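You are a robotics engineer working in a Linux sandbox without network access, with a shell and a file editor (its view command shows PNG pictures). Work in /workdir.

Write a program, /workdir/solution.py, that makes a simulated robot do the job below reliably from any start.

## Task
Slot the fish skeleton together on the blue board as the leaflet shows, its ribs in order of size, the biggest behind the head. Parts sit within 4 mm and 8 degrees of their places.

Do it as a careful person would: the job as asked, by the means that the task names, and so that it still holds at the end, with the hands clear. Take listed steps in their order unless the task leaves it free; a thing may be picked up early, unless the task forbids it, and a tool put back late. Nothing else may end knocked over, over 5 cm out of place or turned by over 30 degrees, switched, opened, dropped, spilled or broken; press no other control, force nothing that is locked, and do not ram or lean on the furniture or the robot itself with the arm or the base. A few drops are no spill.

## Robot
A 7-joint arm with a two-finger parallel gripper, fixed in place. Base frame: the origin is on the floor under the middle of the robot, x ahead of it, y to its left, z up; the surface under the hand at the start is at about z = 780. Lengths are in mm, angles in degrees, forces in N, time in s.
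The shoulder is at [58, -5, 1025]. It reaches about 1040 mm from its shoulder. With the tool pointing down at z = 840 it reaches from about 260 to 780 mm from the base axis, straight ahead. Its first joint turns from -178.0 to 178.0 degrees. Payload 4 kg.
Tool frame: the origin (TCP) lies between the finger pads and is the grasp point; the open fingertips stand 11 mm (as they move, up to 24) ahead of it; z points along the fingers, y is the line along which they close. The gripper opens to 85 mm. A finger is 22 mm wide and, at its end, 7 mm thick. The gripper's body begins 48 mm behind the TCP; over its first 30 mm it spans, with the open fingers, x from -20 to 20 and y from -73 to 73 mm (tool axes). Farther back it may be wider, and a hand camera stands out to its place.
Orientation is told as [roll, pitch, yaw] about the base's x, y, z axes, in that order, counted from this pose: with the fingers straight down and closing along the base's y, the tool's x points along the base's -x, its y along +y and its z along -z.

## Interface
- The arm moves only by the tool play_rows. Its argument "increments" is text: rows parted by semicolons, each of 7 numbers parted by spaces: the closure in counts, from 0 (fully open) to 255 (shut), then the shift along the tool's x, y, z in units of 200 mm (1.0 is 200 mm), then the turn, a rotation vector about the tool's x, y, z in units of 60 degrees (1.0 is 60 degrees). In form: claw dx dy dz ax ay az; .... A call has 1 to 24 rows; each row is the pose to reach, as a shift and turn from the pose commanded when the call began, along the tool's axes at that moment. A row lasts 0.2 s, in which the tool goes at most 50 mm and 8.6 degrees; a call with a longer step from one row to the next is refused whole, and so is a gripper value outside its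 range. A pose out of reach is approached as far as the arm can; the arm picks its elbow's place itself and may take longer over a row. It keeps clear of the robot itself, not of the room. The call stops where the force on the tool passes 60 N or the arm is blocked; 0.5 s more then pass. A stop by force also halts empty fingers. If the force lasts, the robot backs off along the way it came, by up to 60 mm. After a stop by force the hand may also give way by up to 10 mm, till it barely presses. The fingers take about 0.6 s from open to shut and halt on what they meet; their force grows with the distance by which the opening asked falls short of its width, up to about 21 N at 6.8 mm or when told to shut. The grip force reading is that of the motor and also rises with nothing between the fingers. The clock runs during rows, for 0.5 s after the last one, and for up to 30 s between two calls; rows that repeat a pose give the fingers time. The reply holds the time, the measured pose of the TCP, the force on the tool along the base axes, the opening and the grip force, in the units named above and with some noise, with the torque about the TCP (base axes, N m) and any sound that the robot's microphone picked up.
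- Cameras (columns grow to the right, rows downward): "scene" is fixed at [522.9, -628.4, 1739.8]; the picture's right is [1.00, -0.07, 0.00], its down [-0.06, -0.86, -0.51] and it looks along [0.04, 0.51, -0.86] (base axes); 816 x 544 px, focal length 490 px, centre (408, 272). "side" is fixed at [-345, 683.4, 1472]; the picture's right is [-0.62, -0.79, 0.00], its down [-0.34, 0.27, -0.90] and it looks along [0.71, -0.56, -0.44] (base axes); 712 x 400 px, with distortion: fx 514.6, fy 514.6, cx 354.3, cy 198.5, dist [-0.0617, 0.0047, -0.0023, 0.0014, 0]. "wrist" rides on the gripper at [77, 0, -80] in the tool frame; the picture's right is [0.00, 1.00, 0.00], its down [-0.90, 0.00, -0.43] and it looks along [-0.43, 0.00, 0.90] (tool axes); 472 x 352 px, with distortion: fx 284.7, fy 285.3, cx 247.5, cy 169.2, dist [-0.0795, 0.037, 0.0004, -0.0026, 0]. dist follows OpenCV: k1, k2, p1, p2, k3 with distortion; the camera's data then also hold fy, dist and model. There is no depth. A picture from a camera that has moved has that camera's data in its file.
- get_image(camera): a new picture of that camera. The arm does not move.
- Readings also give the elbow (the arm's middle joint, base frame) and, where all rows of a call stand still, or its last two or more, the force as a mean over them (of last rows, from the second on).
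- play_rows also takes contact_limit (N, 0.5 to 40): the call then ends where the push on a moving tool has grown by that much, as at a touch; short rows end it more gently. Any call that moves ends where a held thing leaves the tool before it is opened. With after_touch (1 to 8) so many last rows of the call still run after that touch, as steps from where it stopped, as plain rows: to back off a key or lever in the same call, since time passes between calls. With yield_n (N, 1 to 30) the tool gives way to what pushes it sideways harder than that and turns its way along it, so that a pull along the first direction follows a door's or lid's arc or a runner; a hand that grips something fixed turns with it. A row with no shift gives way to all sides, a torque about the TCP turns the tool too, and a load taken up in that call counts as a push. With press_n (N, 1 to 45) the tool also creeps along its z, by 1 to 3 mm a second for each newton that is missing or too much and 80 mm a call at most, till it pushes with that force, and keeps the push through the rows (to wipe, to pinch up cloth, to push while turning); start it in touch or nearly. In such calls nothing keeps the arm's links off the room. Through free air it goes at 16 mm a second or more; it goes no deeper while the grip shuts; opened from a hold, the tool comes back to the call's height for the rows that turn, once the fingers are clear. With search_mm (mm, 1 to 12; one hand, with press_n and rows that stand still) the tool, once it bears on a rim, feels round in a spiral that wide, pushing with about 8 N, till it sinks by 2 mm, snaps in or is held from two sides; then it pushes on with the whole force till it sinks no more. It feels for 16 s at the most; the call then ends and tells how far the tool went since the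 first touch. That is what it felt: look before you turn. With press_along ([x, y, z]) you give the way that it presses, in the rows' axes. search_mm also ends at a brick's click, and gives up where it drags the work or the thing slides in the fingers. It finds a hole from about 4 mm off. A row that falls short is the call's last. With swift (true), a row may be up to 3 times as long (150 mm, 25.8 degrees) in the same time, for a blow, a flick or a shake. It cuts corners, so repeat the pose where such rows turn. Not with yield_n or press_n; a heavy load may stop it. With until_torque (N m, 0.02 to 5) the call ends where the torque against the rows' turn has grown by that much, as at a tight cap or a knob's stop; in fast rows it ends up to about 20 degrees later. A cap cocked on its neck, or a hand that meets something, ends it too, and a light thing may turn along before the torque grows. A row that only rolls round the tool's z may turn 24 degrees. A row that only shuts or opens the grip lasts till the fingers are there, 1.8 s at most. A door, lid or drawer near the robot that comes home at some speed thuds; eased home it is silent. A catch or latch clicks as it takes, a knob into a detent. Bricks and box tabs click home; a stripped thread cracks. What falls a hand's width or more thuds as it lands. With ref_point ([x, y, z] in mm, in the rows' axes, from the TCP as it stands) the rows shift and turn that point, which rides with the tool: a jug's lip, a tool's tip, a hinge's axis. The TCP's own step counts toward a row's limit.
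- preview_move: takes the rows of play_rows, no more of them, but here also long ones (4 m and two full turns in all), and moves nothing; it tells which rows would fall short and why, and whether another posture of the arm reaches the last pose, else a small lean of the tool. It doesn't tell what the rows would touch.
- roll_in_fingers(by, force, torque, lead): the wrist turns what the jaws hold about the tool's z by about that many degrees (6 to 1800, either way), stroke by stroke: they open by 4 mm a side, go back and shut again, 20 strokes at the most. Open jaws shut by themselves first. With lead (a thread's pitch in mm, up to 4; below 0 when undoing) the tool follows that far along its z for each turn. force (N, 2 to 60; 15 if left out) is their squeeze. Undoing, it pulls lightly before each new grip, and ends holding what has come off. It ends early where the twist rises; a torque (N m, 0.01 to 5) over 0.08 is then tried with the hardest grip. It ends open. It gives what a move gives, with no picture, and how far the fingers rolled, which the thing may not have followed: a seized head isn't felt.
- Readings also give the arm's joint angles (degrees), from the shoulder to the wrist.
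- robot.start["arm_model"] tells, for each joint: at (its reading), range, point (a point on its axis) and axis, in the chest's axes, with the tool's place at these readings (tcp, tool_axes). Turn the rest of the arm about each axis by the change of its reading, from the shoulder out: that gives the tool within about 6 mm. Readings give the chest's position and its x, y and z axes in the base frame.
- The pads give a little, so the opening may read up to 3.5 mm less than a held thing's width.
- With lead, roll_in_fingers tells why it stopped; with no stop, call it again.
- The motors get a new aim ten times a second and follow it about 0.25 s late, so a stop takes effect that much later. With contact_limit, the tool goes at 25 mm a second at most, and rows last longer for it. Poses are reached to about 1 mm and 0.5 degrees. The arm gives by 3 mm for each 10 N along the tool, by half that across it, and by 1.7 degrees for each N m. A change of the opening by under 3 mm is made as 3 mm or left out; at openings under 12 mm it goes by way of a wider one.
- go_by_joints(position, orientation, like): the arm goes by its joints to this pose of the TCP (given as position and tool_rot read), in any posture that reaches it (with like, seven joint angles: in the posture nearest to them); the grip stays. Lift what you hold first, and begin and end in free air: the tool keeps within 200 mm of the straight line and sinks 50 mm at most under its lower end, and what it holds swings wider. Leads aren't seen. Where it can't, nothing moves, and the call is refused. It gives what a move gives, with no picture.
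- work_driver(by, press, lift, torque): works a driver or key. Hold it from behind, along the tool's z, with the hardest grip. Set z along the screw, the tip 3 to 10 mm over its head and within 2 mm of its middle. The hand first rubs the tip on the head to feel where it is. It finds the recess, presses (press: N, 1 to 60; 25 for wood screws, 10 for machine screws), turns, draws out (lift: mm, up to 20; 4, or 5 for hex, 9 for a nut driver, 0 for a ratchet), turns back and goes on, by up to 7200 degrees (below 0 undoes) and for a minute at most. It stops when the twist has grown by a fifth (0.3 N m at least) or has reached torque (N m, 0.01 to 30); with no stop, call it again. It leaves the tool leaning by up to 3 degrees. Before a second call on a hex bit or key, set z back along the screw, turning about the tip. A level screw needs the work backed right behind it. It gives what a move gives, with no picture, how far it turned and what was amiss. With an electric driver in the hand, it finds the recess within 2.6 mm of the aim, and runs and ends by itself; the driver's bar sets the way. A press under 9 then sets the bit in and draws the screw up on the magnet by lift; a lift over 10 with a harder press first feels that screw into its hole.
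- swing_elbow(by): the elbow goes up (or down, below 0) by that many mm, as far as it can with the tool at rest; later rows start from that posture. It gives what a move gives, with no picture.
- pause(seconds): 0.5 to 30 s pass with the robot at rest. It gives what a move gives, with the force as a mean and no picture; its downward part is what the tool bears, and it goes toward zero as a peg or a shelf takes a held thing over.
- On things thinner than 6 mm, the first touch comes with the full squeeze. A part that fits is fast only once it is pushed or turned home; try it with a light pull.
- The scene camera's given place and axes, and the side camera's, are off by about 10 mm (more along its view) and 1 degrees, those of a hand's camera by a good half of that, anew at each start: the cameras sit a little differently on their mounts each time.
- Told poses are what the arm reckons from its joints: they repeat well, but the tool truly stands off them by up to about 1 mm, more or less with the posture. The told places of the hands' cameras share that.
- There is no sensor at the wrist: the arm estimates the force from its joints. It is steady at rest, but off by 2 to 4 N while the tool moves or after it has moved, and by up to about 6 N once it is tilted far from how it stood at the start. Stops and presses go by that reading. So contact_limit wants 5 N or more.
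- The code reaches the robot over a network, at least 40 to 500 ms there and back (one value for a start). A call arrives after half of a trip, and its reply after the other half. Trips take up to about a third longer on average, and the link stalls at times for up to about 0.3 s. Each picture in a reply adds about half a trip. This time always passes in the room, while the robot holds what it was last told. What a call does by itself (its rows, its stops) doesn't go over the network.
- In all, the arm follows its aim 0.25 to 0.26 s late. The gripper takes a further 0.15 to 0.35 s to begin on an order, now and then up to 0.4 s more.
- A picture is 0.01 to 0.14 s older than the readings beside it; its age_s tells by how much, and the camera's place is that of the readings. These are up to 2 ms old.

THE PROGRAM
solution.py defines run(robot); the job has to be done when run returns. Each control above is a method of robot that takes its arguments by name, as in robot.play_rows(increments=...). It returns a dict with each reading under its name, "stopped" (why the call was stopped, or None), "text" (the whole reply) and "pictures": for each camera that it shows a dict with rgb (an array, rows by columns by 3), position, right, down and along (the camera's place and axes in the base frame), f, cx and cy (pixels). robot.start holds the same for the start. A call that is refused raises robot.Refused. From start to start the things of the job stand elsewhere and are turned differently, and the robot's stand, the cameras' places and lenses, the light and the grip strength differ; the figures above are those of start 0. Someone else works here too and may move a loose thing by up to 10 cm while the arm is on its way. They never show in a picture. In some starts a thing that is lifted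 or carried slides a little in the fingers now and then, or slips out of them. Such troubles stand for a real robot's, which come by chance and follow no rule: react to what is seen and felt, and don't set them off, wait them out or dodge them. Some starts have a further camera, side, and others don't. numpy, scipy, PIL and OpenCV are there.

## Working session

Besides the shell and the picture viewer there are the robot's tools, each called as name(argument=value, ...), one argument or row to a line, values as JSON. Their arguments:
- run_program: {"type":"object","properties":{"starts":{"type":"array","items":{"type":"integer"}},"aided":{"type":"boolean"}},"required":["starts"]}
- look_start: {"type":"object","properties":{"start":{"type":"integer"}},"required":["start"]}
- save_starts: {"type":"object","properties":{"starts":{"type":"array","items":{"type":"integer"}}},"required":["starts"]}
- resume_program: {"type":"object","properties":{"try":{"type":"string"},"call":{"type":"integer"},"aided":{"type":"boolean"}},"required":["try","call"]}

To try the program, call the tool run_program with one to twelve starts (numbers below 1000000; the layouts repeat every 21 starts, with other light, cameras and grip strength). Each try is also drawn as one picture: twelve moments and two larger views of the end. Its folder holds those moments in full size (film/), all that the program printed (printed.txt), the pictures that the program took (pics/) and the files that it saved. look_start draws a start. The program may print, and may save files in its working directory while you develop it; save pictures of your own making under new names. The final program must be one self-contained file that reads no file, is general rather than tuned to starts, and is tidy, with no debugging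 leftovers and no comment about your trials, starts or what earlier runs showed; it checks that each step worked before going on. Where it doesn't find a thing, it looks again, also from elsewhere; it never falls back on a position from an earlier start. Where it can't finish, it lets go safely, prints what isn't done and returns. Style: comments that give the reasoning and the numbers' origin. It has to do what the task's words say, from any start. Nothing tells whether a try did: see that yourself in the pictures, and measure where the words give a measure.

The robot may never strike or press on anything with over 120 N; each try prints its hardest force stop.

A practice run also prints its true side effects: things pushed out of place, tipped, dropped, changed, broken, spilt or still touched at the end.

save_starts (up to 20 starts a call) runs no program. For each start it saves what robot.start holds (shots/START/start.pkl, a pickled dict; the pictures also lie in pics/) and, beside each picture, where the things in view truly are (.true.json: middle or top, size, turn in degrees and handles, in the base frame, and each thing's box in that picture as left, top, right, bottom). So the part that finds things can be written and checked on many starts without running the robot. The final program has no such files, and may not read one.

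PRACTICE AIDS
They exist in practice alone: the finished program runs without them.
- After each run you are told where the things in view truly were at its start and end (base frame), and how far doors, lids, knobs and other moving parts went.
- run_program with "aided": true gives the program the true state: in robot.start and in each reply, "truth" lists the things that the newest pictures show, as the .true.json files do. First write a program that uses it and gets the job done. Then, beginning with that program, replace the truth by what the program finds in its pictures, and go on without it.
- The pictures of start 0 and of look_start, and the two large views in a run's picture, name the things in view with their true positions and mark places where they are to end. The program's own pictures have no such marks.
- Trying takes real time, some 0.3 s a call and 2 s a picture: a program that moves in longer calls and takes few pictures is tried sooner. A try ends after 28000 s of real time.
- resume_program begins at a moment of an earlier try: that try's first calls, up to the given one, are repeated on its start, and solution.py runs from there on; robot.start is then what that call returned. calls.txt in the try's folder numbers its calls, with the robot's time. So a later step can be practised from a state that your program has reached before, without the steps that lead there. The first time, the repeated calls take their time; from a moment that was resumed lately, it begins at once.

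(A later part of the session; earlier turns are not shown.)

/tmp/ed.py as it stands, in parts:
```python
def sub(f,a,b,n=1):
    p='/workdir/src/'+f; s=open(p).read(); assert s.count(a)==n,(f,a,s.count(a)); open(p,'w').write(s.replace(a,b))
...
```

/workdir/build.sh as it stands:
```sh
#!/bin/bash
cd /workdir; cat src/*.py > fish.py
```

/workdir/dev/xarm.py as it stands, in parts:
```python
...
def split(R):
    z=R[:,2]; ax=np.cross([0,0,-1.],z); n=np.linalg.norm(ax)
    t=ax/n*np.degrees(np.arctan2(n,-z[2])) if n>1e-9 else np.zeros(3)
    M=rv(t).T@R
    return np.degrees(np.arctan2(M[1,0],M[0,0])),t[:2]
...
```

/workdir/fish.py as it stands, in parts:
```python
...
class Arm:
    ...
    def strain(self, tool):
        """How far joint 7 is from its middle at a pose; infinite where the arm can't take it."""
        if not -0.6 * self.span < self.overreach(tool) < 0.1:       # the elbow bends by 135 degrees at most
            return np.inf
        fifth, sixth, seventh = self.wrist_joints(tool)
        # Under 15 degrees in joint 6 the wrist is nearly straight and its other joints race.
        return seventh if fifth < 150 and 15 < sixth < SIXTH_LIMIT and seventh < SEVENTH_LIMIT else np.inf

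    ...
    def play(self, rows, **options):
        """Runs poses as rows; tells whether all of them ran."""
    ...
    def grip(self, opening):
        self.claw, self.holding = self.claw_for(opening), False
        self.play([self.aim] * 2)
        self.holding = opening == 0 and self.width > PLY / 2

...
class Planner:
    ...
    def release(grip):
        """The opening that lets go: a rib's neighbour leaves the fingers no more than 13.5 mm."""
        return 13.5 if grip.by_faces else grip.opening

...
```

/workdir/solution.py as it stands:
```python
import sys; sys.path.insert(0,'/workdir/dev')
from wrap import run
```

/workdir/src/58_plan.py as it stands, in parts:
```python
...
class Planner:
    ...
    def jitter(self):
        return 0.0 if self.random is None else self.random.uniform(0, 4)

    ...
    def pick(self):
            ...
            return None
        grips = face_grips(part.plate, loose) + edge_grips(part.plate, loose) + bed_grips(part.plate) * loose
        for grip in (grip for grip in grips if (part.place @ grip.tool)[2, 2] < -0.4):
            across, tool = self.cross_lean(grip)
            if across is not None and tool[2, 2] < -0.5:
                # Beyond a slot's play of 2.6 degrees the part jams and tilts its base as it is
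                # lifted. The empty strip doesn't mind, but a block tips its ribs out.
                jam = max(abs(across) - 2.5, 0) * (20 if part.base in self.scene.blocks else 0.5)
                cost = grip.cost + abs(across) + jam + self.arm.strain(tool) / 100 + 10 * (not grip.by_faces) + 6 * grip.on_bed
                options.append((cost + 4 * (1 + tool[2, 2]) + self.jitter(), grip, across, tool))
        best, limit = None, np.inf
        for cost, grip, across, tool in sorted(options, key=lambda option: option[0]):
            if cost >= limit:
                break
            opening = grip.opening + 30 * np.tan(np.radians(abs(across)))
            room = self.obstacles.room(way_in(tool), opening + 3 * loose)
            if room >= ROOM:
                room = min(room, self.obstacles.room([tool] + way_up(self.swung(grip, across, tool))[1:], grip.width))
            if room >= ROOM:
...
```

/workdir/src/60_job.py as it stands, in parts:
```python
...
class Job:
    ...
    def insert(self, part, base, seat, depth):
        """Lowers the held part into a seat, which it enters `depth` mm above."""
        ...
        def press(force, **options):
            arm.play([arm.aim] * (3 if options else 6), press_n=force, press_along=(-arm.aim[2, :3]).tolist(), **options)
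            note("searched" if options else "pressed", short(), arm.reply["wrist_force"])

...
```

```bash
cd /workdir && cat dev/release.py && cat src/10_shape.py && sed -n 60,200p src/20_kit.py | tail -n +10 && cat src/30_view.py
```

```text
"""fish.py -> solution.py without the development notes."""
import ast,re,sys
src=open('/workdir/fish.py').read(); lines=src.split('\n'); tree=ast.parse(src); drop=set()
def is_note(n): return isinstance(n,ast.Expr) and isinstance(n.value,ast.Call) and getattr(n.value.func,'id','')=='note'
for n in ast.walk(tree):
    if is_note(n) or (isinstance(n,ast.FunctionDef) and n.name=='note'): drop|=set(range(n.lineno-1,n.end_lineno))
    if isinstance(n,ast.If) and not n.orelse and all(is_note(b) for b in n.body): drop|=set(range(n.lineno-1,n.end_lineno))
for i,l in enumerate(lines):
    if l.rstrip().endswith('#dev'): drop.add(i)
out='\n'.join(l for i,l in enumerate(lines) if i not in drop)
out=re.sub(r'\n{4,}','\n\n\n',out).rstrip()+'\n'
ast.parse(out); assert 'note(' not in out
open(sys.argv[1] if len(sys.argv)>1 else '/workdir/solution.py','w').write(out)
print(len(out.split('\n')),'lines')
# ---------------------------------------------------------------- shapes

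BLUE, YELLOW, ORANGE, WOOD, GREEN, TABLE, OTHER = range(7)


class Plate:
    """A flat thing: an outline and its slots in the x-y plane, `thick` along z.

    `frame` carries that plane into the thing's own frame, in which z is up.
    """

    def __init__(self, rings, thick, face, rim, frame):
        self.thick, self.face, self.rim, self.frame = thick, face, rim, frame
        turned = []
        for k, ring in enumerate(rings):
            ring = np.array(ring, float)
            # The material lies to the left of every edge.
            anticlockwise = cv2.contourArea(ring.astype(np.float32), True) > 0
            turned.append(ring if anticlockwise == (k == 0) else ring[::-1])
        self.outline = turned[0]
        self.a = np.vstack(turned)
        self.b = np.vstack([np.roll(ring, -1, 0) for ring in turned])
        step = self.b - self.a
        self.out = np.c_[step[:, 1], -step[:, 0]] / length(step)[:, None]
        self.low = np.r_[self.outline.min(0), -thick / 2]
        self.high = np.r_[self.outline.max(0), thick / 2]
        self.edges = self._edges([len(ring) for ring in turned])
        self.middle = apply(frame, (self.low + self.high) / 2)
        # Points 4 mm apart on the outline of both faces, in the thing's own frame.
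        ring = np.vstack([np.linspace(a, b, int(length(b - a) / 4) + 1, endpoint=False)
                          for a, b in zip(self.outline, np.roll(self.outline, -1, 0))])
        self.border = apply(frame, np.vstack([np.c_[ring, np.full(len(ring), side * thick / 2)]
                                              for side in (1, -1)]))

    def _edges(self, sizes):
        """Rows of (start, end, normal of one face, normal of the other) for every edge."""
        rows, first, half = [], 0, self.thick / 2
        for k, size in enumerate(sizes):
            for i in range(first, first + size):
                a, b, out = self.a[i], self.b[i], np.r_[self.out[i], 0]
                before = np.r_[self.out[first + (i - first - 1) % size], 0]
                for side in (1, -1) if k == 0 else (1,):    # slots are blind
                    rows.append([[*a, side * half], [*b, side * half], [0, 0, side], out])
                if k == 0:
                    rows.append([[*a, -half], [*a, half], before, out])
            first += size
        return np.array(rows, float)

    def inside(self, points):
        """Whether points of the plane lie within the outline (even-odd rule)."""
        a, b = self.outline, np.roll(self.outline, -1, 0)
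        x, y = points[:, :1], points[:, 1:2]
        rise = np.where(b[:, 1] == a[:, 1], 1e-9, b[:, 1] - a[:, 1])
        crossed = ((a[:, 1] > y) != (b[:, 1] > y)) & (
            x < a[:, 0] + (y - a[:, 1]) * (b[:, 0] - a[:, 0]) / rise)
        return crossed.sum(1) % 2 == 1

    def beside(self, points):
        """How far points of the plane lie outside the outline; below 0 within it."""
        a, step = self.outline, np.roll(self.outline, -1, 0) - self.outline
        off = points[:, None, :2] - a
        along = np.clip((off * step).sum(2) / (step ** 2).sum(1), 0, 1)
        return length(off - along[..., None] * step).min(1) * np.where(self.inside(points), -1, 1)

    def distance(self, points):
        """How far points (in the plate's axes) are from it."""
        return np.hypot(np.maximum(self.beside(points), 0), np.maximum(np.abs(points[:, 2]) - self.thick / 2, 0))

    def grid(self, spacing, margin=0.0):
        """Points of the middle plane, in the thing's own frame, and how far outside each lies."""
        half = ((self.high - self.low)[:2] / 2 + margin) // spacing
        points = np.mgrid[-half[0]:half[0] + 1, -half[1]:half[1] + 1, :1].reshape(3, -1).T * spacing
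        points += (self.low + self.high) / 2
        return apply(self.frame, points), self.distance(points)

    def hit(self, eye, rays):
        """How far along each ray (in the plate's axes) it is met, and whether on a face."""
        rays = np.where(np.abs(rays) < 1e-9, 1e-9, rays)
        t0, t1 = (self.low - eye) / rays, (self.high - eye) / rays
        enter, leave = np.minimum(t0, t1).max(1), np.maximum(t0, t1).min(1)
        depth, on_face = np.full(len(rays), np.inf), np.zeros(len(rays), bool)
        near = np.flatnonzero((enter <= leave) & (leave > 0))
        if len(near):
            d = rays[near]
            t = np.minimum(t0[near, 2], t1[near, 2])
            face = np.where(self.inside(eye[:2] + t[:, None] * d[:, :2]) & (t > 0), t, np.inf)
            n = len(self.outline)
            a, step, out = self.a[:n], self.b[:n] - self.a[:n], self.out[:n]
            facing = d[:, :2] @ out.T
            t = ((a - eye[:2]) * out).sum(1) / np.minimum(facing, -1e-9)
            along = (((eye[:2] - a) * step).sum(1) + t * (d[:, :2] @ step.T)) / (step ** 2).sum(1)
            met = ((facing < 0) & (t > 0) & (along >= 0) & (along <= 1)
                   & (np.abs(eye[2] + t * d[:, 2:]) <= self.thick / 2))
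            rim = np.where(met, t, np.inf).min(1)
            depth[near], on_face[near] = np.minimum(face, rim), face < rim
        return depth, on_face


def box(x, y, size_x, size_y):
    return [(x + i * size_x / 2, y + j * size_y / 2) for i, j in ((-1, -1), (1, -1), (1, 1), (-1, 1))]


def mirrored(half):
    """A symmetric outline from its right half, given from the bottom up."""
    return half + [(-x, y) for x, y in half[::-1] if x > 0]


def cast(bodies, eye, rays):
    """Depth, index of the body and colour that each ray meets first; bodies are (plate, pose)."""
    depth = np.full(len(rays), np.inf)
    which, colour = np.full(len(rays), -1), np.full(len(rays), TABLE)
    for k, (plate, place) in enumerate(bodies):
        back = inverse(place @ plate.frame)
        t, on_face = plate.hit(apply(back, eye), rays @ back[:3, :3].T)
        nearer = t < depth
        depth[nearer], which[nearer] = t[nearer], k
        colour[nearer] = np.where(on_face[nearer], plate.face, plate.rim)
    return depth, which, colour



# ---------------------------------------------------------------- pictures

def colours_of(rgb):
    """Each pixel's colour class and its tint: log ratios that shade and exposure leave alone."""
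    light = np.log(cv2.GaussianBlur(rgb.astype(np.float32), (0, 0), 0.7) + 6)
    tint = np.dstack([light[..., 0] - light[..., 1], light[..., 1] - light[..., 2]])
    # The grey table fills most of every picture and gives the white balance.
    grey = (length(tint) < 0.22) & (light[..., 1] > np.log(70))
    level = np.log(140)
    if grey.mean() > 0.02:
        tint, level = tint - np.median(tint[grey], 0), np.median(light[..., 1][grey])
    hue, strength = np.degrees(np.arctan2(tint[..., 1], tint[..., 0])), length(tint)
    # Measured tints: blue (-0.33, -0.43), yellow (0.26, 0.95), orange (0.68, 0.85),
    # wood (0.34, 0.32), green (-0.45, 0.65). The limits lie halfway between them.
    return np.select(
        [light.max(2) < level - 1.3, strength < 0.22, (hue > -160) & (hue < -95),
         (hue > 100) & (hue < 145), (hue > 66) & (hue <= 100) & (strength > 0.55),
         (hue > 25) & (hue <= 66) & (tint[..., 0] > 0.52), (hue > 15) & (hue <= 80)],
        [OTHER, TABLE, BLUE, GREEN, YELLOW, ORANGE, WOOD], OTHER), tint


class View:
    """A picture with its camera. `told` is the camera's pose as the robot reports it."""

    def __init__(self, picture, mount=None):
        self.rgb = picture["rgb"]
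        self.size = np.array(self.rgb.shape[1::-1])
        self.focal = np.array([picture["f"], picture.get("fy", picture["f"])])
        self.centre = np.array([picture["cx"], picture["cy"]])
        self.dist = np.array(picture.get("dist", np.zeros(5)), float)
        self.told = np.eye(4)
        axes = np.column_stack([picture[k] for k in ("right", "down", "along")])
        self.told[:3, :3] = Rotation.from_matrix(axes).as_matrix()
        self.told[:3, 3] = picture["position"]
        self.camera = self.told if mount is None else self.told @ mount
        self.hand = []      # the fingers, which hide things
        self.colours, self.tint = colours_of(self.rgb)

    def project(self, points, camera=None):
        p = apply(inverse(self.camera if camera is None else camera), points)
        z = np.maximum(p[..., 2], 1e-3)
        # Far outside the picture the lens model folds back, so points are held short of that.
        x, y = np.clip(p[..., 0] / z, -2, 2), np.clip(p[..., 1] / z, -2, 2)
        k1, k2, p1, p2, k3 = self.dist
        r2 = x * x + y * y
        gain = 1 + r2 * (k1 + r2 * (k2 + r2 * k3))
        bent = [x * gain + 2 * p1 * x * y + p2 * (r2 + 2 * x * x),
                y * gain + p1 * (r2 + 2 * y * y) + 2 * p2 * x * y]
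        return np.stack(bent, -1) * self.focal + self.centre

    def rays(self, pixels):
        """Directions, in the base frame, in which pixels look."""
        unit = (np.asarray(pixels, float) - self.centre) / self.focal
        xy = cv2.undistortPoints(unit[:, None], np.eye(3), self.dist)[:, 0] if len(unit) else unit
        return np.c_[xy, np.ones(len(xy))] @ self.camera[:3, :3].T

    def within(self, pixels, margin=0):
        return ((pixels >= margin) & (pixels <= self.size - 1 - margin)).all(-1)

    def colours_at(self, points):
        """The colour seen at points of the base frame; OTHER where they can't be seen."""
        eye, pixels = self.camera[:3, 3], self.project(points)
        seen = self.within(pixels)
        seen[seen] = np.isinf(cast(self.hand, eye, points[seen] - eye)[0])
        column, row = np.round(np.where(seen[:, None], pixels, 0)).astype(int).T
        return np.where(seen, self.colours[row, column], OTHER)

    def pixels_around(self, points, step=1):
        """A grid of pixels over the box in which the points appear."""
        pixels = self.project(points)
        low = np.clip(pixels.min(0), 0, self.size).astype(int)
        high = np.clip(pixels.max(0) + 1, 0, self.size).astype(int)
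        return np.mgrid[low[0]:high[0]:step, low[1]:high[1]:step].reshape(2, -1).T


class Edges:
    """Points on the edges of some bodies that views can see, with the picture across each."""

    STEP = 0.25     # px between samples across an edge

    def __init__(self, views, bodies, others=(), reach=3.0):
        self.views, self.reach = views, reach
        self.offsets = np.arange(-reach - 1, reach + 1.01, self.STEP)
        self.points, pixels, normals = zip(*(self._in_sight(view, bodies, others) for view in views))
        self.slope = np.vstack([self._slopes(*each) for each in zip(views, pixels, normals)])
        self.view_of = np.repeat(np.arange(len(views)), [len(p) for p in pixels])
        self.pixels, self.normals = np.vstack(pixels), np.vstack(normals)

    @staticmethod
    def _in_sight(view, bodies, others):
        eye = view.camera[:3, 3]
        points, ways = [np.zeros((0, 3))], [np.zeros((0, 3))]
        for plate, place in bodies:
            m = place @ plate.frame
            a, b = apply(m, plate.edges[:, 0]), apply(m, plate.edges[:, 1])
            faces = plate.edges[:, 2:] @ m[:3, :3].T
            facing = (np.einsum("nfi,ni->nf", faces, eye - a) > 0).sum(1)
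            # A shallow bend between two visible faces leaves no line in the picture.
            shown = (facing == 1) | ((facing == 2) & ((faces[:, 0] * faces[:, 1]).sum(1) < 0.6))
            a, b = a[shown], b[shown]
            span = np.minimum(length(view.project(a) - view.project(b)), 2 * view.size[0])
            for p, q, count in zip(a, b, np.round(span / 3).astype(int)):
                points.append(p + (np.arange(count)[:, None] + 0.5) / max(count, 1) * (q - p))
                ways.append(np.tile((q - p) / length(q - p), (count, 1)))
        points, ways = np.vstack(points), np.vstack(ways)
        pixels = view.project(points)
        keep = np.flatnonzero(view.within(pixels, 3) & (points[:, 2] > TABLE_Z + 1))
        distance = length(points[keep] - eye)
        depth = cast([*bodies, *others, *view.hand], eye, (points[keep] - eye) / distance[:, None])[0]
        keep = keep[depth > distance - 0.5]
        points, pixels = points[keep], pixels[keep]
        along = view.project(points + 0.1 * ways[keep]) - pixels
        normals = along[:, ::-1] * [1, -1] / np.maximum(length(along), 1e-9)[:, None]
        # Two edges under 3 px apart blur into one that lies where neither does.
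        keep = np.ones(len(points), bool)
        i, j = cKDTree(pixels).query_pairs(3.5, output_type="ndarray").T
        for p, q in ((i, j), (j, i)):
            apart = np.abs(((pixels[q] - pixels[p]) * normals[p]).sum(1))
            keep[p[(apart > 0.7) & (apart < 3.0)]] = False
        return points[keep], pixels[keep], normals[keep]

    def _slopes(self, view, pixels, normals):
        """How fast the colour changes across each edge, from -reach to reach."""
        at = (pixels[:, None, None] + self.offsets[:, None, None] * normals[:, None, None]
              + np.arange(-1.5, 2)[:, None] * (normals[:, ::-1] * [1, -1])[:, None, None])
        image = view.rgb.astype(np.float32)
        colour = np.stack([map_coordinates(image[..., c], [at[..., 1], at[..., 0]], order=1,
                                           mode="nearest").mean(2) for c in range(3)], -1)
        return length(gaussian_filter1d(colour, 0.6 / self.STEP, axis=1, order=1)) / self.STEP

    def peaks(self):
        """How far off each point the strongest edge within reach lies, and its weight."""
        s = self.slope
        is_peak = (s[:, 1:-1] >= s[:, :-2]) & (s[:, 1:-1] > s[:, 2:])
        away = np.abs(self.offsets[1:-1]) / self.reach
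        merit = np.where(is_peak & (away <= 1), s[:, 1:-1] / (1 + away ** 2), 0)
        rows, k = np.arange(len(s)), merit.argmax(1) + 1
        before, top, after = s[rows, k - 1], s[rows, k], s[rows, k + 1]
        shift = 0.5 * (after - before) / np.maximum(2 * top - before - after, 1e-9)
        # Grain and wood figure stay under 4 levels a pixel; edges from 15 on are fully trusted.
        weight = np.clip((top - 4) / 11, 0, 1) * (merit.max(1, initial=0) > 0)
        return self.offsets[k] + np.clip(shift, -1, 1) * self.STEP, weight

    def moved(self, motion, cameras=None):
        """How far the points go across their edges when the bodies move or the cameras do."""
        pixels = np.vstack([view.project(apply(motion, points), cameras and cameras[k])
                            for k, (view, points) in enumerate(zip(self.views, self.points))])
        return ((pixels - self.pixels) * self.normals).sum(1)


def fit(views, bodies, others, centre, axes, doubt, reach):
    """The motion of the bodies that lays their edges on the pictures', and how well it does.

    `axes` picks the free ones of x, y, z and the three turns in the frame `centre`; `doubt` is
    how far off each may be (mm, degrees), `reach` how far to search (px) along the first three.
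    How well is the share of the visible edge points that have an edge of the picture close by.
    It is counted for each axis over the points that tell about it, and the worst counts: a
    board's long sides fit however far it has slid along them.
    """
    doubt = np.asarray(doubt, float)

    def motion(values):
        six = np.zeros(6)
        six[list(axes[:len(values)])] = values
        return centre @ pose(six[:3], six[3:]) @ inverse(centre)

    def edges_at(values, px):
        return Edges(views, [(p, motion(values) @ m) for p, m in bodies], others, px)

    values = np.zeros(len(axes))
    for window in ([reach] if reach > 2 else []) + [2.0, 1.5, 1.2]:
        edges = edges_at(values, window)
        if len(edges.pixels) < 8:
            return np.eye(4), 0.0
        if window > 2:
            values[:3] = _best_on_grid(edges, motion, doubt[:3])
            continue
        found, weight = edges.peaks()
        undo = inverse(motion(values))
        # Neighbouring points err together, so each counts as good to 0.7 px only.
        values = least_squares(
            lambda v: np.r_[(edges.moved(motion(v) @ undo) - found) * np.sqrt(weight), 0.7 * v / doubt],
            values, loss="soft_l1", f_scale=0.3, max_nfev=12).x
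    at = edges.moved(motion(values) @ undo)
    # Several views disagree by the errors of their told poses as well.
    fits = (np.abs(at - found) < (0.7 if len(views) == 1 else 1.0)) & (weight > 0)
    telling = np.array([edges.moved(motion(values + 0.1 * e) @ undo) - at for e in np.eye(len(axes))]) ** 2
    return motion(values), float(np.min(telling @ fits / (telling.sum(1) + 1e-9)))


def _best_on_grid(edges, motion, doubt):
    """Tries all motions within the doubt at once, so that no edge is taken for its neighbour."""
    pick = slice(None, None, len(edges.pixels) // 400 + 1)
    rate = np.array([edges.moved(motion(0.1 * e)) for e in np.eye(len(doubt))])[:, pick] * 10
    merit = gaussian_filter1d(np.minimum(edges.slope[pick], 18), 0.5 / Edges.STEP, axis=1)
    merit[:, [0, -1]] = 0
    ticks = []
    for limit, px in zip(doubt, np.percentile(np.abs(rate), 80, axis=1)):
        count = int(min(limit * px, edges.reach) / 1.1)
        ticks.append(np.arange(-count, count + 1) * 1.1 / max(px, 1e-6))
    grid = np.stack(np.meshgrid(*ticks), -1).reshape(-1, len(doubt))
    rows, score = np.arange(len(merit)), []
    for chunk in np.array_split(grid, len(grid) // 2000 + 1):
        at = np.round((chunk @ rate - edges.offsets[0]) / Edges.STEP).astype(int)
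        score.append(merit[rows, np.clip(at, 0, merit.shape[1] - 1)].mean(1))
    return grid[np.argmax(np.concatenate(score) * (1 - 0.03 * length(grid / doubt)))]
```

```bash
cd /workdir && cat src/50_find.py
```

```text
# ---------------------------------------------------------------- finding things

class Part:
    """A plywood part. `seat` is its pose on `base`.

    Without a base it is in the hand, and `seat` is its pose there, or it is lost, and `seat` is
    where it was last known to be. `home` is the last slot in which it waited, as (base, seat).
    """

    def __init__(self, name, plate, base, seat):
        self.name, self.plate, self.base, self.seat, self.home = name, plate, None, seat, None
        self.put(base, seat)

    def put(self, base, seat):
        if self.base is not None:
            self.base.parts.remove(self)
        self.base, self.seat = base, seat
        if base is not None:
            base.parts.append(self)
            self.home = (base, seat) if base.slots else self.home

    @property
    def place(self):
        return self.seat if self.base is None else self.base.place @ self.seat

    @property
    def middle(self):
        return apply(self.place, self.plate.middle)


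class Base:
    """The board, the strip, a block or the table, with the parts that stand in it or lie on it."""

    def __init__(self, name, plate, slots=()):
        self.name, self.plate, self.slots = name, plate, slots
        self.place, self.parts = np.eye(4), []

    def bodies(self, place=None):
        place = self.place if place is None else place
        return [(self.plate, place)] + [(part.plate, place @ part.seat) for part in self.parts]


def standing(x, y, yaw):
    return flat(x, y, -SLOT_DEPTH, yaw)


def new_block(count):
    """A block with its prop and seaweed. Its slots are those of the ribs, then the prop's."""
    slots = [standing(38 * (k - (count - 1) / 2), -32, 90) for k in range(count)] + [standing(-45, 50, 90)]
    block = Base("block of %d ribs" % count, block_plate(count), slots)
    Part("prop", PROP, block, slots[-1])
    Part("seaweed", WEED, block, standing(40, 50, 0))
    return block


def new_strip():
    strip = Base("strip", STRIP, [standing(x, 0, 0) for x in range(-160, 161, 80)])
    Part("backbone", SPINE, strip, standing(0, 0, 0))
    return strip


CELL = 5.0      # mm, of the map on which the table and the bases are searched
MAP_X, MAP_Y = np.arange(-300, 1100, CELL), np.arange(-1000, 1000, CELL)


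def colour_map(views, height):
    """A function that gives, for each cell at that height, the share of views with some colours."""
    ground = np.stack(np.meshgrid(MAP_X, MAP_Y, [height], indexing="ij"), -1).reshape(-1, 3)
    seen = np.array([view.colours_at(ground) for view in views]).reshape(-1, len(MAP_X), len(MAP_Y))
    looks = np.maximum((seen != OTHER).sum(0), 1)
    return lambda *colours: (np.isin(seen, colours).sum(0) / looks).astype(np.float32)


def table_plate(views):
    """As much of the table as the views show: the hull of the largest grey patch."""
    grey = (colour_map(views, TABLE_Z)(TABLE) > 0.6).astype(np.uint8)
    patches = cv2.findContours(cv2.morphologyEx(grey, cv2.MORPH_OPEN, np.ones((7, 7))),
                               cv2.RETR_EXTERNAL, cv2.CHAIN_APPROX_SIMPLE)[0]
    j, i = cv2.convexHull(max(patches, key=cv2.contourArea))[:, 0].T
    return Plate([np.c_[MAP_X[i], MAP_Y[j]]], 2, TABLE, TABLE, flat(z=TABLE_Z - 1))


def rough_places(views, base, count):
    """Where a patch of the base's size and colour lies on the table, the likeliest first."""
    share = colour_map(views, BASE_Z)
    own = share(base.plate.face)
    inner = own + 0.7 * share(*{part.plate.face for part in base.parts} - {base.plate.face}, -1)
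    inner += 0.7 * share(ORANGE) * (base.plate is not STRIP) * (base.plate.face == WOOD) - share(TABLE)
    outer = share(TABLE) - own
    half = base.plate.high[:2]
    size = int(length(half) / CELL) + 5
    offsets = np.stack(np.meshgrid(*[np.arange(-size, size + 1) * CELL] * 2, [0], indexing="ij"), -1)[:, :, 0]
    best, best_yaw = np.full(own.shape, -np.inf), np.zeros(own.shape)
    for yaw in np.arange(0, 180, 2.5):
        beyond = (np.abs(apply(flat(yaw=-yaw), offsets)[..., :2]) - half).max(2)
        patch, border = (beyond < 0).astype(np.float32), ((beyond > 3) & (beyond < 18)).astype(np.float32)
        score = (cv2.filter2D(inner, -1, patch / patch.sum(), borderType=cv2.BORDER_CONSTANT)
                 + cv2.filter2D(outer, -1, 0.5 * border / border.sum(), borderType=cv2.BORDER_CONSTANT))
        best_yaw[score > best], best = yaw, np.maximum(best, score)
    places = []
    while len(places) < count and best.max() > 0.7:     # a clear view of the base scores 1.3 to 1.5
        i, j = np.unravel_index(best.argmax(), best.shape)
        places.append(flat(MAP_X[i], MAP_Y[j], BASE_Z, best_yaw[i, j]))
        best[np.hypot(*np.meshgrid(MAP_X - MAP_X[i], MAP_Y - MAP_Y[j], indexing="ij")) < 120] = -np.inf
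    return places


def slot_centres(view, board):
    """The board's slots as dark spots in its blue: (point on the board, pixel) for each in sight."""
    blue = (view.colours == BLUE).astype(np.uint8)
    if blue.sum() < 500:
        return []
    level = view.rgb[..., 2].astype(np.float32)
    top = ((blue > 0) & (level > 0.68 * np.median(level[blue > 0]))).astype(np.uint8)
    count, labels, stats, centres = cv2.connectedComponentsWithStats(1 - top)
    holes = np.array([centres[k] for k in range(1, count) if 25 < stats[k, cv2.CC_STAT_AREA] < 3000
                      and view.within(stats[k, :2], 1) and view.within(stats[k, :2] + stats[k, 2:4], 1)])
    pairs = []
    if len(holes):
        eye, rays = view.camera[:3, 3], view.rays(holes)
        on_board = apply(inverse(board), eye + rays * ((BASE_Z - eye[2]) / rays[:, 2:]))
        for slot in BOARD_SLOTS:
            away = length(on_board - slot)
            if away.min() < 40:     # the slots are 98 mm apart or more
                pairs.append((slot, holes[away.argmin()]))
    return pairs


def calibrate(views, board):
    """The wrist camera's true place on its mount and the board's pose, from views of the board.

    Turning the hand tells the two apart. Returns them and the share of the edges that fit.
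    """
    # The mount is off by about 6 mm and 0.6 degrees; the table's height is good to 0.5 mm.
    doubt = np.array([8, 8, 8, 1, 1, 1, 50, 50, 0.3, 20])

    def unpack(v):
        return pose(v[:3], v[3:6]), board @ flat(*v[6:10])

    pairs = [(view, slot, pixel) for view in views for slot, pixel in slot_centres(view, board)]
    if len(pairs) < 1.5 * len(views):
        return np.eye(4), board, 0.0

    def slot_misses(v):
        mount, place = unpack(v)
        return np.r_[np.ravel([view.project(apply(place, slot), view.told @ mount) - pixel
                               for view, slot, pixel in pairs]), 0.5 * v / doubt]

    values = least_squares(slot_misses, np.zeros(10), loss="soft_l1").x
    # Each told pose has its own error, of about 0.3 mm and 0.05 degrees.
    values = np.r_[values, np.zeros(6 * len(views))]
    doubt = np.r_[doubt, np.tile([0.3, 0.3, 0.3, 0.05, 0.05, 0.05], len(views))]

    def cameras(v):
        return [view.told @ unpack(v)[0] @ pose(e[:3], e[3:]) for view, e in zip(views, v[10:].reshape(-1, 6))]

    for window in (2.0, 1.2):
        place = unpack(values)[1]
        for view, camera in zip(views, cameras(values)):
            view.camera = camera
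        edges = Edges(views, [(BOARD, place)], reach=window)
        found, weight = edges.peaks()

        def edge_misses(v):
            return edges.moved(unpack(v)[1] @ inverse(place), cameras(v)) - found

        values = least_squares(lambda v: np.r_[edge_misses(v) * np.sqrt(weight), 0.5 * v / doubt],
                               values, loss="soft_l1", f_scale=0.5, max_nfev=10).x
    fits = (np.abs(edge_misses(values)) < 0.7) & (weight > 0)
    counts = [np.bincount(edges.view_of, weights, len(views)) for weights in (fits, None)]
    return *unpack(values), np.min(counts[0] / np.maximum(counts[1], 1))


def rib_costs(views, block):
    """For each slot of a block and each rib size: how many pixels would speak against it."""
    corners = [(x, y, z) for x in (-90, 90) for y in (-62, -2) for z in (0, 130)]
    seen, fixed, depths, colours = [], [], [], []
    for view in views:
        pixels = view.pixels_around(apply(block.place, corners), 2)
        eye, rays = view.camera[:3, 3], view.rays(pixels)
        seen.append(view.colours[pixels[:, 1], pixels[:, 0]])
        fixed.append(cast(block.bodies() + view.hand, eye, rays))
        drawn = [[cast([(rib, block.place @ seat)], eye, rays) for rib in RIBS] for seat in block.slots[:-1]]
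        depths.append(np.array([[d[0] for d in row] for row in drawn]))
        colours.append(np.array([[d[2] for d in row] for row in drawn]))
    seen, depths, colours = np.concatenate(seen), np.concatenate(depths, 2), np.concatenate(colours, 2)
    fixed_depth, _, fixed_colour = (np.concatenate(part) for part in zip(*fixed))
    counts = (seen != OTHER) & (fixed_colour != OTHER)
    slots, pixels = np.arange(len(block.slots) - 1), np.arange(len(seen))

    def against(sizes):
        depth = np.vstack([fixed_depth, depths[slots, sizes]])
        drawn = np.vstack([fixed_colour, colours[slots, sizes]])[depth.argmin(0), pixels]
        return np.sum(counts & (drawn != seen))

    # Ribs hide each other, so each slot is tried in turn with the best guess for the others.
    sizes, costs = np.full(len(slots), len(RIBS) - 1), np.zeros((len(slots), len(RIBS)))
    for slot in np.tile(slots, 3):
        costs[slot] = [against(np.where(slots == slot, size, sizes)) for size in range(len(RIBS))]
        sizes[slot] = costs[slot].argmin()
    return costs - costs.min(1, keepdims=True)


class Clues:
    """What a view tells about a part of some colour whose place isn't known.

    A pixel counts 1 where it shows that colour and no known body accounts for it, and -1 where
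    it shows another colour. Every second pixel is enough.
    """

    def __init__(self, view, bodies, colour):
        self.view = view
        seen = view.colours[::2, ::2]
        pixels = 2 * np.indices(seen.shape).reshape(2, -1).T[:, ::-1]
        self.depth, which, drawn = (each.reshape(seen.shape) for each in cast(
            bodies + view.hand, view.camera[:3, 3], view.rays(pixels)))

        def near(mask):
            return cv2.dilate(mask.astype(np.uint8), np.ones((3, 3))) > 0

        # Bare wood may be the part's rim, and the colour of a known part may hide it.
        value = np.select([(seen == OTHER) | near(drawn == OTHER), (seen == colour) & ~near(drawn == colour),
                           (seen == WOOD) & ~near(drawn == WOOD), seen == colour], [0, 1, 0.5, 0.2], -1)
        on_base = np.isin(which, [k for k, (plate, _) in enumerate(bodies) if plate.thick > PLY])
        on_wood = on_base & (seen == WOOD) & (drawn == WOOD)
        if colour == WOOD and on_wood.any():
            # A prop on a block shows only by being paler: by 0.05 in this measure.
            red = cv2.GaussianBlur(view.tint[..., 0] - 0.7 * view.tint[..., 1], (0, 0), 1.5)[::2, ::2]
            value[on_wood] = np.clip((np.median(red[on_wood]) - red[on_wood]) / 0.025 - 1, -1, 1)
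        self.sharp, self.soft = (cv2.GaussianBlur(value, (0, 0), px) for px in (0.7, 2.5))

    def at(self, points, soft=False):
        """The clues at points of the base frame; 0 where they are out of sight."""
        camera = self.view.camera
        pixels = self.view.project(points)
        seen = self.view.within(pixels, 1)
        column, row = np.moveaxis(np.round(pixels * seen[..., None] / 2).astype(int), -1, 0)
        seen &= (points - camera[:3, 3]) @ camera[:3, 2] < self.depth[row, column] + 3
        return (self.soft if soft else self.sharp)[row, column] * seen


def likely_spots(clues, aim, table):
    """The middles of the lumps of space over the table on which the views agree, largest first."""
    space = np.moveaxis(np.mgrid[-300:301:6, -300:301:6, 3:180:6], 0, -1) + [aim[0], aim[1], TABLE_Z]
    over_table = table.inside(space[:, :, 0].reshape(-1, 3)).reshape(space.shape[:2] + (1,))
    votes = np.array([each.at(space) for each in clues])
    lumps, _ = label((votes.sum(0) > 1.4) & (votes.min(0) > -0.5) & over_table, np.ones((3, 3, 3)))
    sizes = np.bincount(lumps.ravel())[1:]
    return [space[lumps == k + 1].mean(0) for k in np.argsort(-sizes)[:3] if sizes[k] >= 10]


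def likely_places(clues, plate, spot, guess):
    """Poses near a spot in which the plate covers the clues and nothing around it does.

    Many random turns are tried, and the best of them are improved by ever smaller random steps.
    """
    spacing = np.sqrt(np.prod((plate.high - plate.low)[:2]) / 200)
    points, outside = plate.grid(spacing, 2 * spacing)
    inner, ring = outside == 0, (outside > 0.25 * spacing) & (outside < 1.3 * spacing)
    points, inner = points[inner | ring] - plate.middle, inner[inner | ring]

    def scores(turns, middles, soft):
        at = points @ turns.transpose(0, 2, 1) + middles[:, None]
        total = -np.maximum(TABLE_Z - at[:, inner, 2].min(1), 0) / 10
        for each in clues:
            way = middles - each.view.camera[:3, 3]
            facing = np.abs((way * turns[:, :, 1]).sum(1)) / length(way)
            value = each.at(at, soft)
            total += (0.3 + 0.7 * facing) * (value[:, inner].mean(1) + 0.4)
            total -= facing * (0.4 + 0.7 * np.maximum(value[:, ~inner], 0).mean(1))
        return total

    random = np.random.default_rng(0)
    turns = Rotation.from_quat(random.normal(size=(1500, 4))).as_matrix()
    best = np.argsort(-scores(turns, np.tile(spot, (len(turns), 1)), True))[:24]
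    turns = np.vstack([turns[best], [guess[:3, :3]]])
    middles = np.vstack([np.tile(spot, (len(best), 1)), apply(guess, plate.middle)])
    each = np.arange(len(turns))
    for size in np.geomspace(1, 0.06, 16):
        steps = random.normal(size=(len(turns), 18, 6)) * size * [6, 6, 6, 0.2, 0.2, 0.2]
        steps[:, :2] = 0
        steps[:, 1, 4] = np.pi      # end for end, which a rib's outline hardly shows
        new_turns = np.repeat(turns, 18, 0) @ Rotation.from_rotvec(steps[..., 3:].reshape(-1, 3)).as_matrix()
        new_middles = (middles[:, None] + steps[..., :3]).reshape(-1, 3)
        score = scores(new_turns, new_middles, size > 0.45)
        best = 18 * each + score.reshape(-1, 18).argmax(1)
        turns, middles = new_turns[best], new_middles[best]
    places = []
    for k in np.argsort(-score[best]):
        place = pose(middles[k] - turns[k] @ plate.middle, Rotation.from_matrix(turns[k]).as_rotvec(degrees=True))
        if len(places) < 4 and all(max(offset(plate, place, other)) > 6 for other in places):
            places.append(place)
    return places


def offset(plate, place, other):
    """By how many mm and degrees two poses of a part differ; but for the backbone, both faces are alike."""
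    flips = (0,) if plate is SPINE else (0, 180)
    return (length(apply(place, plate.middle) - apply(other, plate.middle)),
            min(length(turn_of(inverse(place) @ other @ flat(yaw=flip))) for flip in flips))



def levelled(plate, place):
    """The pose turned about the part's middle so that its faces are level."""
    normal = place[:3, 1] * (1 if place[2, 1] > 0 else -1)
    axis = np.cross(normal, UP)
    return turned_about(apply(place, plate.middle), axis / max(length(axis), 1e-9) * angle_between(normal, UP)) @ place
```

```bash
cd /workdir && ./build.sh && python3 dev/release.py && cp solution.py solution_v3.py && rm -rf src_v3 && cp -r src src_v3 && python3 - <<'EOF'
import ast
src=open('/workdir/solution.py').read(); t=ast.parse(src)
names={}
for n in ast.walk(t):
    if isinstance(n,ast.Name): names.setdefault(n.id,[0,0])[isinstance(n.ctx,ast.Load)]+=1
    if isinstance(n,ast.Attribute): names.setdefault(n.attr,[0,0])[isinstance(n.ctx,ast.Load)]+=1
    if isinstance(n,(ast.FunctionDef,ast.ClassDef)): names.setdefault(n.name,[0,0])[0]+=1
    if isinstance(n,ast.alias): names.setdefault(n.asname or n.name,[0,0])[0]+=1
print('unused:',[k for k,v in names.items() if v[1]==0])
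# locals unused per function
for f in ast.walk(t):
    if isinstance(f,ast.FunctionDef):
        st={n.id for n in ast.walk(f) if isinstance(n,ast.Name) and isinstance(n.ctx,ast.Store)}|{a.arg for a in f.args.args}
        ld={n.id for n in ast.walk(f) if isinstance(n,ast.Name) and isinstance(n.ctx,ast.Load)}
        u=st-ld-{'_','self'}
        if u: print(f.name,u)
print(max(map(len,src.split('\n'))), sum(len(l)>120 for l in src.split('\n')))
EOF
```

```text
2029 lines
unused: ['__init__', '_', 'labels']
slot_centres {'labels'}
127 2
```

```bash
cd /workdir && awk 'length>120' solution.py && cat > /tmp/e2.py <<'EOF'
import sys; sys.path.insert(0,'/workdir/dev')
from ed import *
sub('50_find.py','count, labels, stats, centres','count, _, stats, centres')
sub('58_plan.py','''                cost = grip.cost + abs(across) + jam + self.arm.strain(tool) / 100 + 10 * (not grip.by_faces) + 6 * grip.on_bed
                options.append((cost + 4 * (1 + tool[2, 2]) + self.jitter(), grip, across, tool))
''','''                cost = grip.cost + 10 * (not grip.by_faces) + 6 * grip.on_bed + abs(across) + jam
                cost += self.arm.strain(tool) / 100 + 4 * (1 + tool[2, 2]) + self.jitter()
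                options.append((cost, grip, across, tool))
''')
sub('60_job.py','''            arm.play([arm.aim] * (3 if options else 6), press_n=force, press_along=(-arm.aim[2, :3]).tolist(), **options)
''','''            down = (-arm.aim[2, :3]).tolist()
            arm.play([arm.aim] * (3 if options else 6), press_n=force, press_along=down, **options)
''')
sub('50_find.py','''for flip in flips))



def levelled''','''for flip in flips))


def levelled''')
EOF
python3 /tmp/e2.py && ./build.sh && python3 dev/release.py && awk 'length>120' solution.py; cp solution.py solution_v3.py; rm -rf src_v3; cp -r src src_v3; grep -n -B3 -A1 "^# ------" solution.py | head -70
```

```text
                cost = grip.cost + abs(across) + jam + self.arm.strain(tool) / 100 + 10 * (not grip.by_faces) + 6 * grip.on_bed
            arm.play([arm.aim] * (3 if options else 6), press_n=force, press_along=(-arm.aim[2, :3]).tolist(), **options)
2031 lines
10-from scipy.spatial.transform import Rotation
11-
12-
13:# ---------------------------------------------------------------- poses (4 x 4, mm, degrees)
14-
--
68-    return pose(point, turn) @ pose(-np.asarray(point, float))
69-
70-
71:# ---------------------------------------------------------------- shapes
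72-
--
188-    return depth, which, colour
189-
190-
191:# ---------------------------------------------------------------- the kit
192-# All sizes were measured on the parts in close-up pictures. A base's frame lies in the middle
--
257-    ribs = [box(38 * (k - (count - 1) / 2), -32, SLOT, 47.6) for k in range(count)]
258-    return base_plate((200, 170), ribs + [box(-45, 50, SLOT, 41), box(40, 50, 25, SLOT)], WOOD)
259-
260:# ---------------------------------------------------------------- pictures
261-
--
465-    return grid[np.argmax(np.concatenate(score) * (1 - 0.03 * length(grid / doubt)))]
466-
467-
468:# ---------------------------------------------------------------- the arm
469-
--
700-        return tool
701-
702-
703:# ---------------------------------------------------------------- finding things
704-
--
1008-    axis = np.cross(normal, UP)
1009-    return turned_about(apply(place, plate.middle), axis / max(length(axis), 1e-9) * angle_between(normal, UP)) @ place
1010-
1011:# ---------------------------------------------------------------- what is where
1012-
--
1378-                    spots.append(spot)
1379-        return spots
1380-
1381:# ---------------------------------------------------------------- choosing grips
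1382-
--
1737-BEDDING = Plate([box(0, 0, 70, 70)], 20, OTHER, OTHER, flat(z=15))     # the least that a lying part needs
1738-
1739-
1740:# ---------------------------------------------------------------- the job
1741-
```

```bash
cd /workdir && python3 - <<'EOF'
p='dev/release.py'; s=open(p).read()
s=s.replace("ast.parse(out);","out=re.sub(r'\\n+(# -{20})',r'\\n\\n\\n\\1',out)\nast.parse(out);")
open(p,'w').write(s)
EOF
python3 dev/release.py && cp solution.py solution_v3.py && sed -n 256,263p solution.py
```

```text
2034 lines
def block_plate(count):
    ribs = [box(38 * (k - (count - 1) / 2), -32, SLOT, 47.6) for k in range(count)]
    return base_plate((200, 170), ribs + [box(-45, 50, SLOT, 41), box(40, 50, 25, SLOT)], WOOD)


# ---------------------------------------------------------------- pictures

def colours_of(rgb):
```

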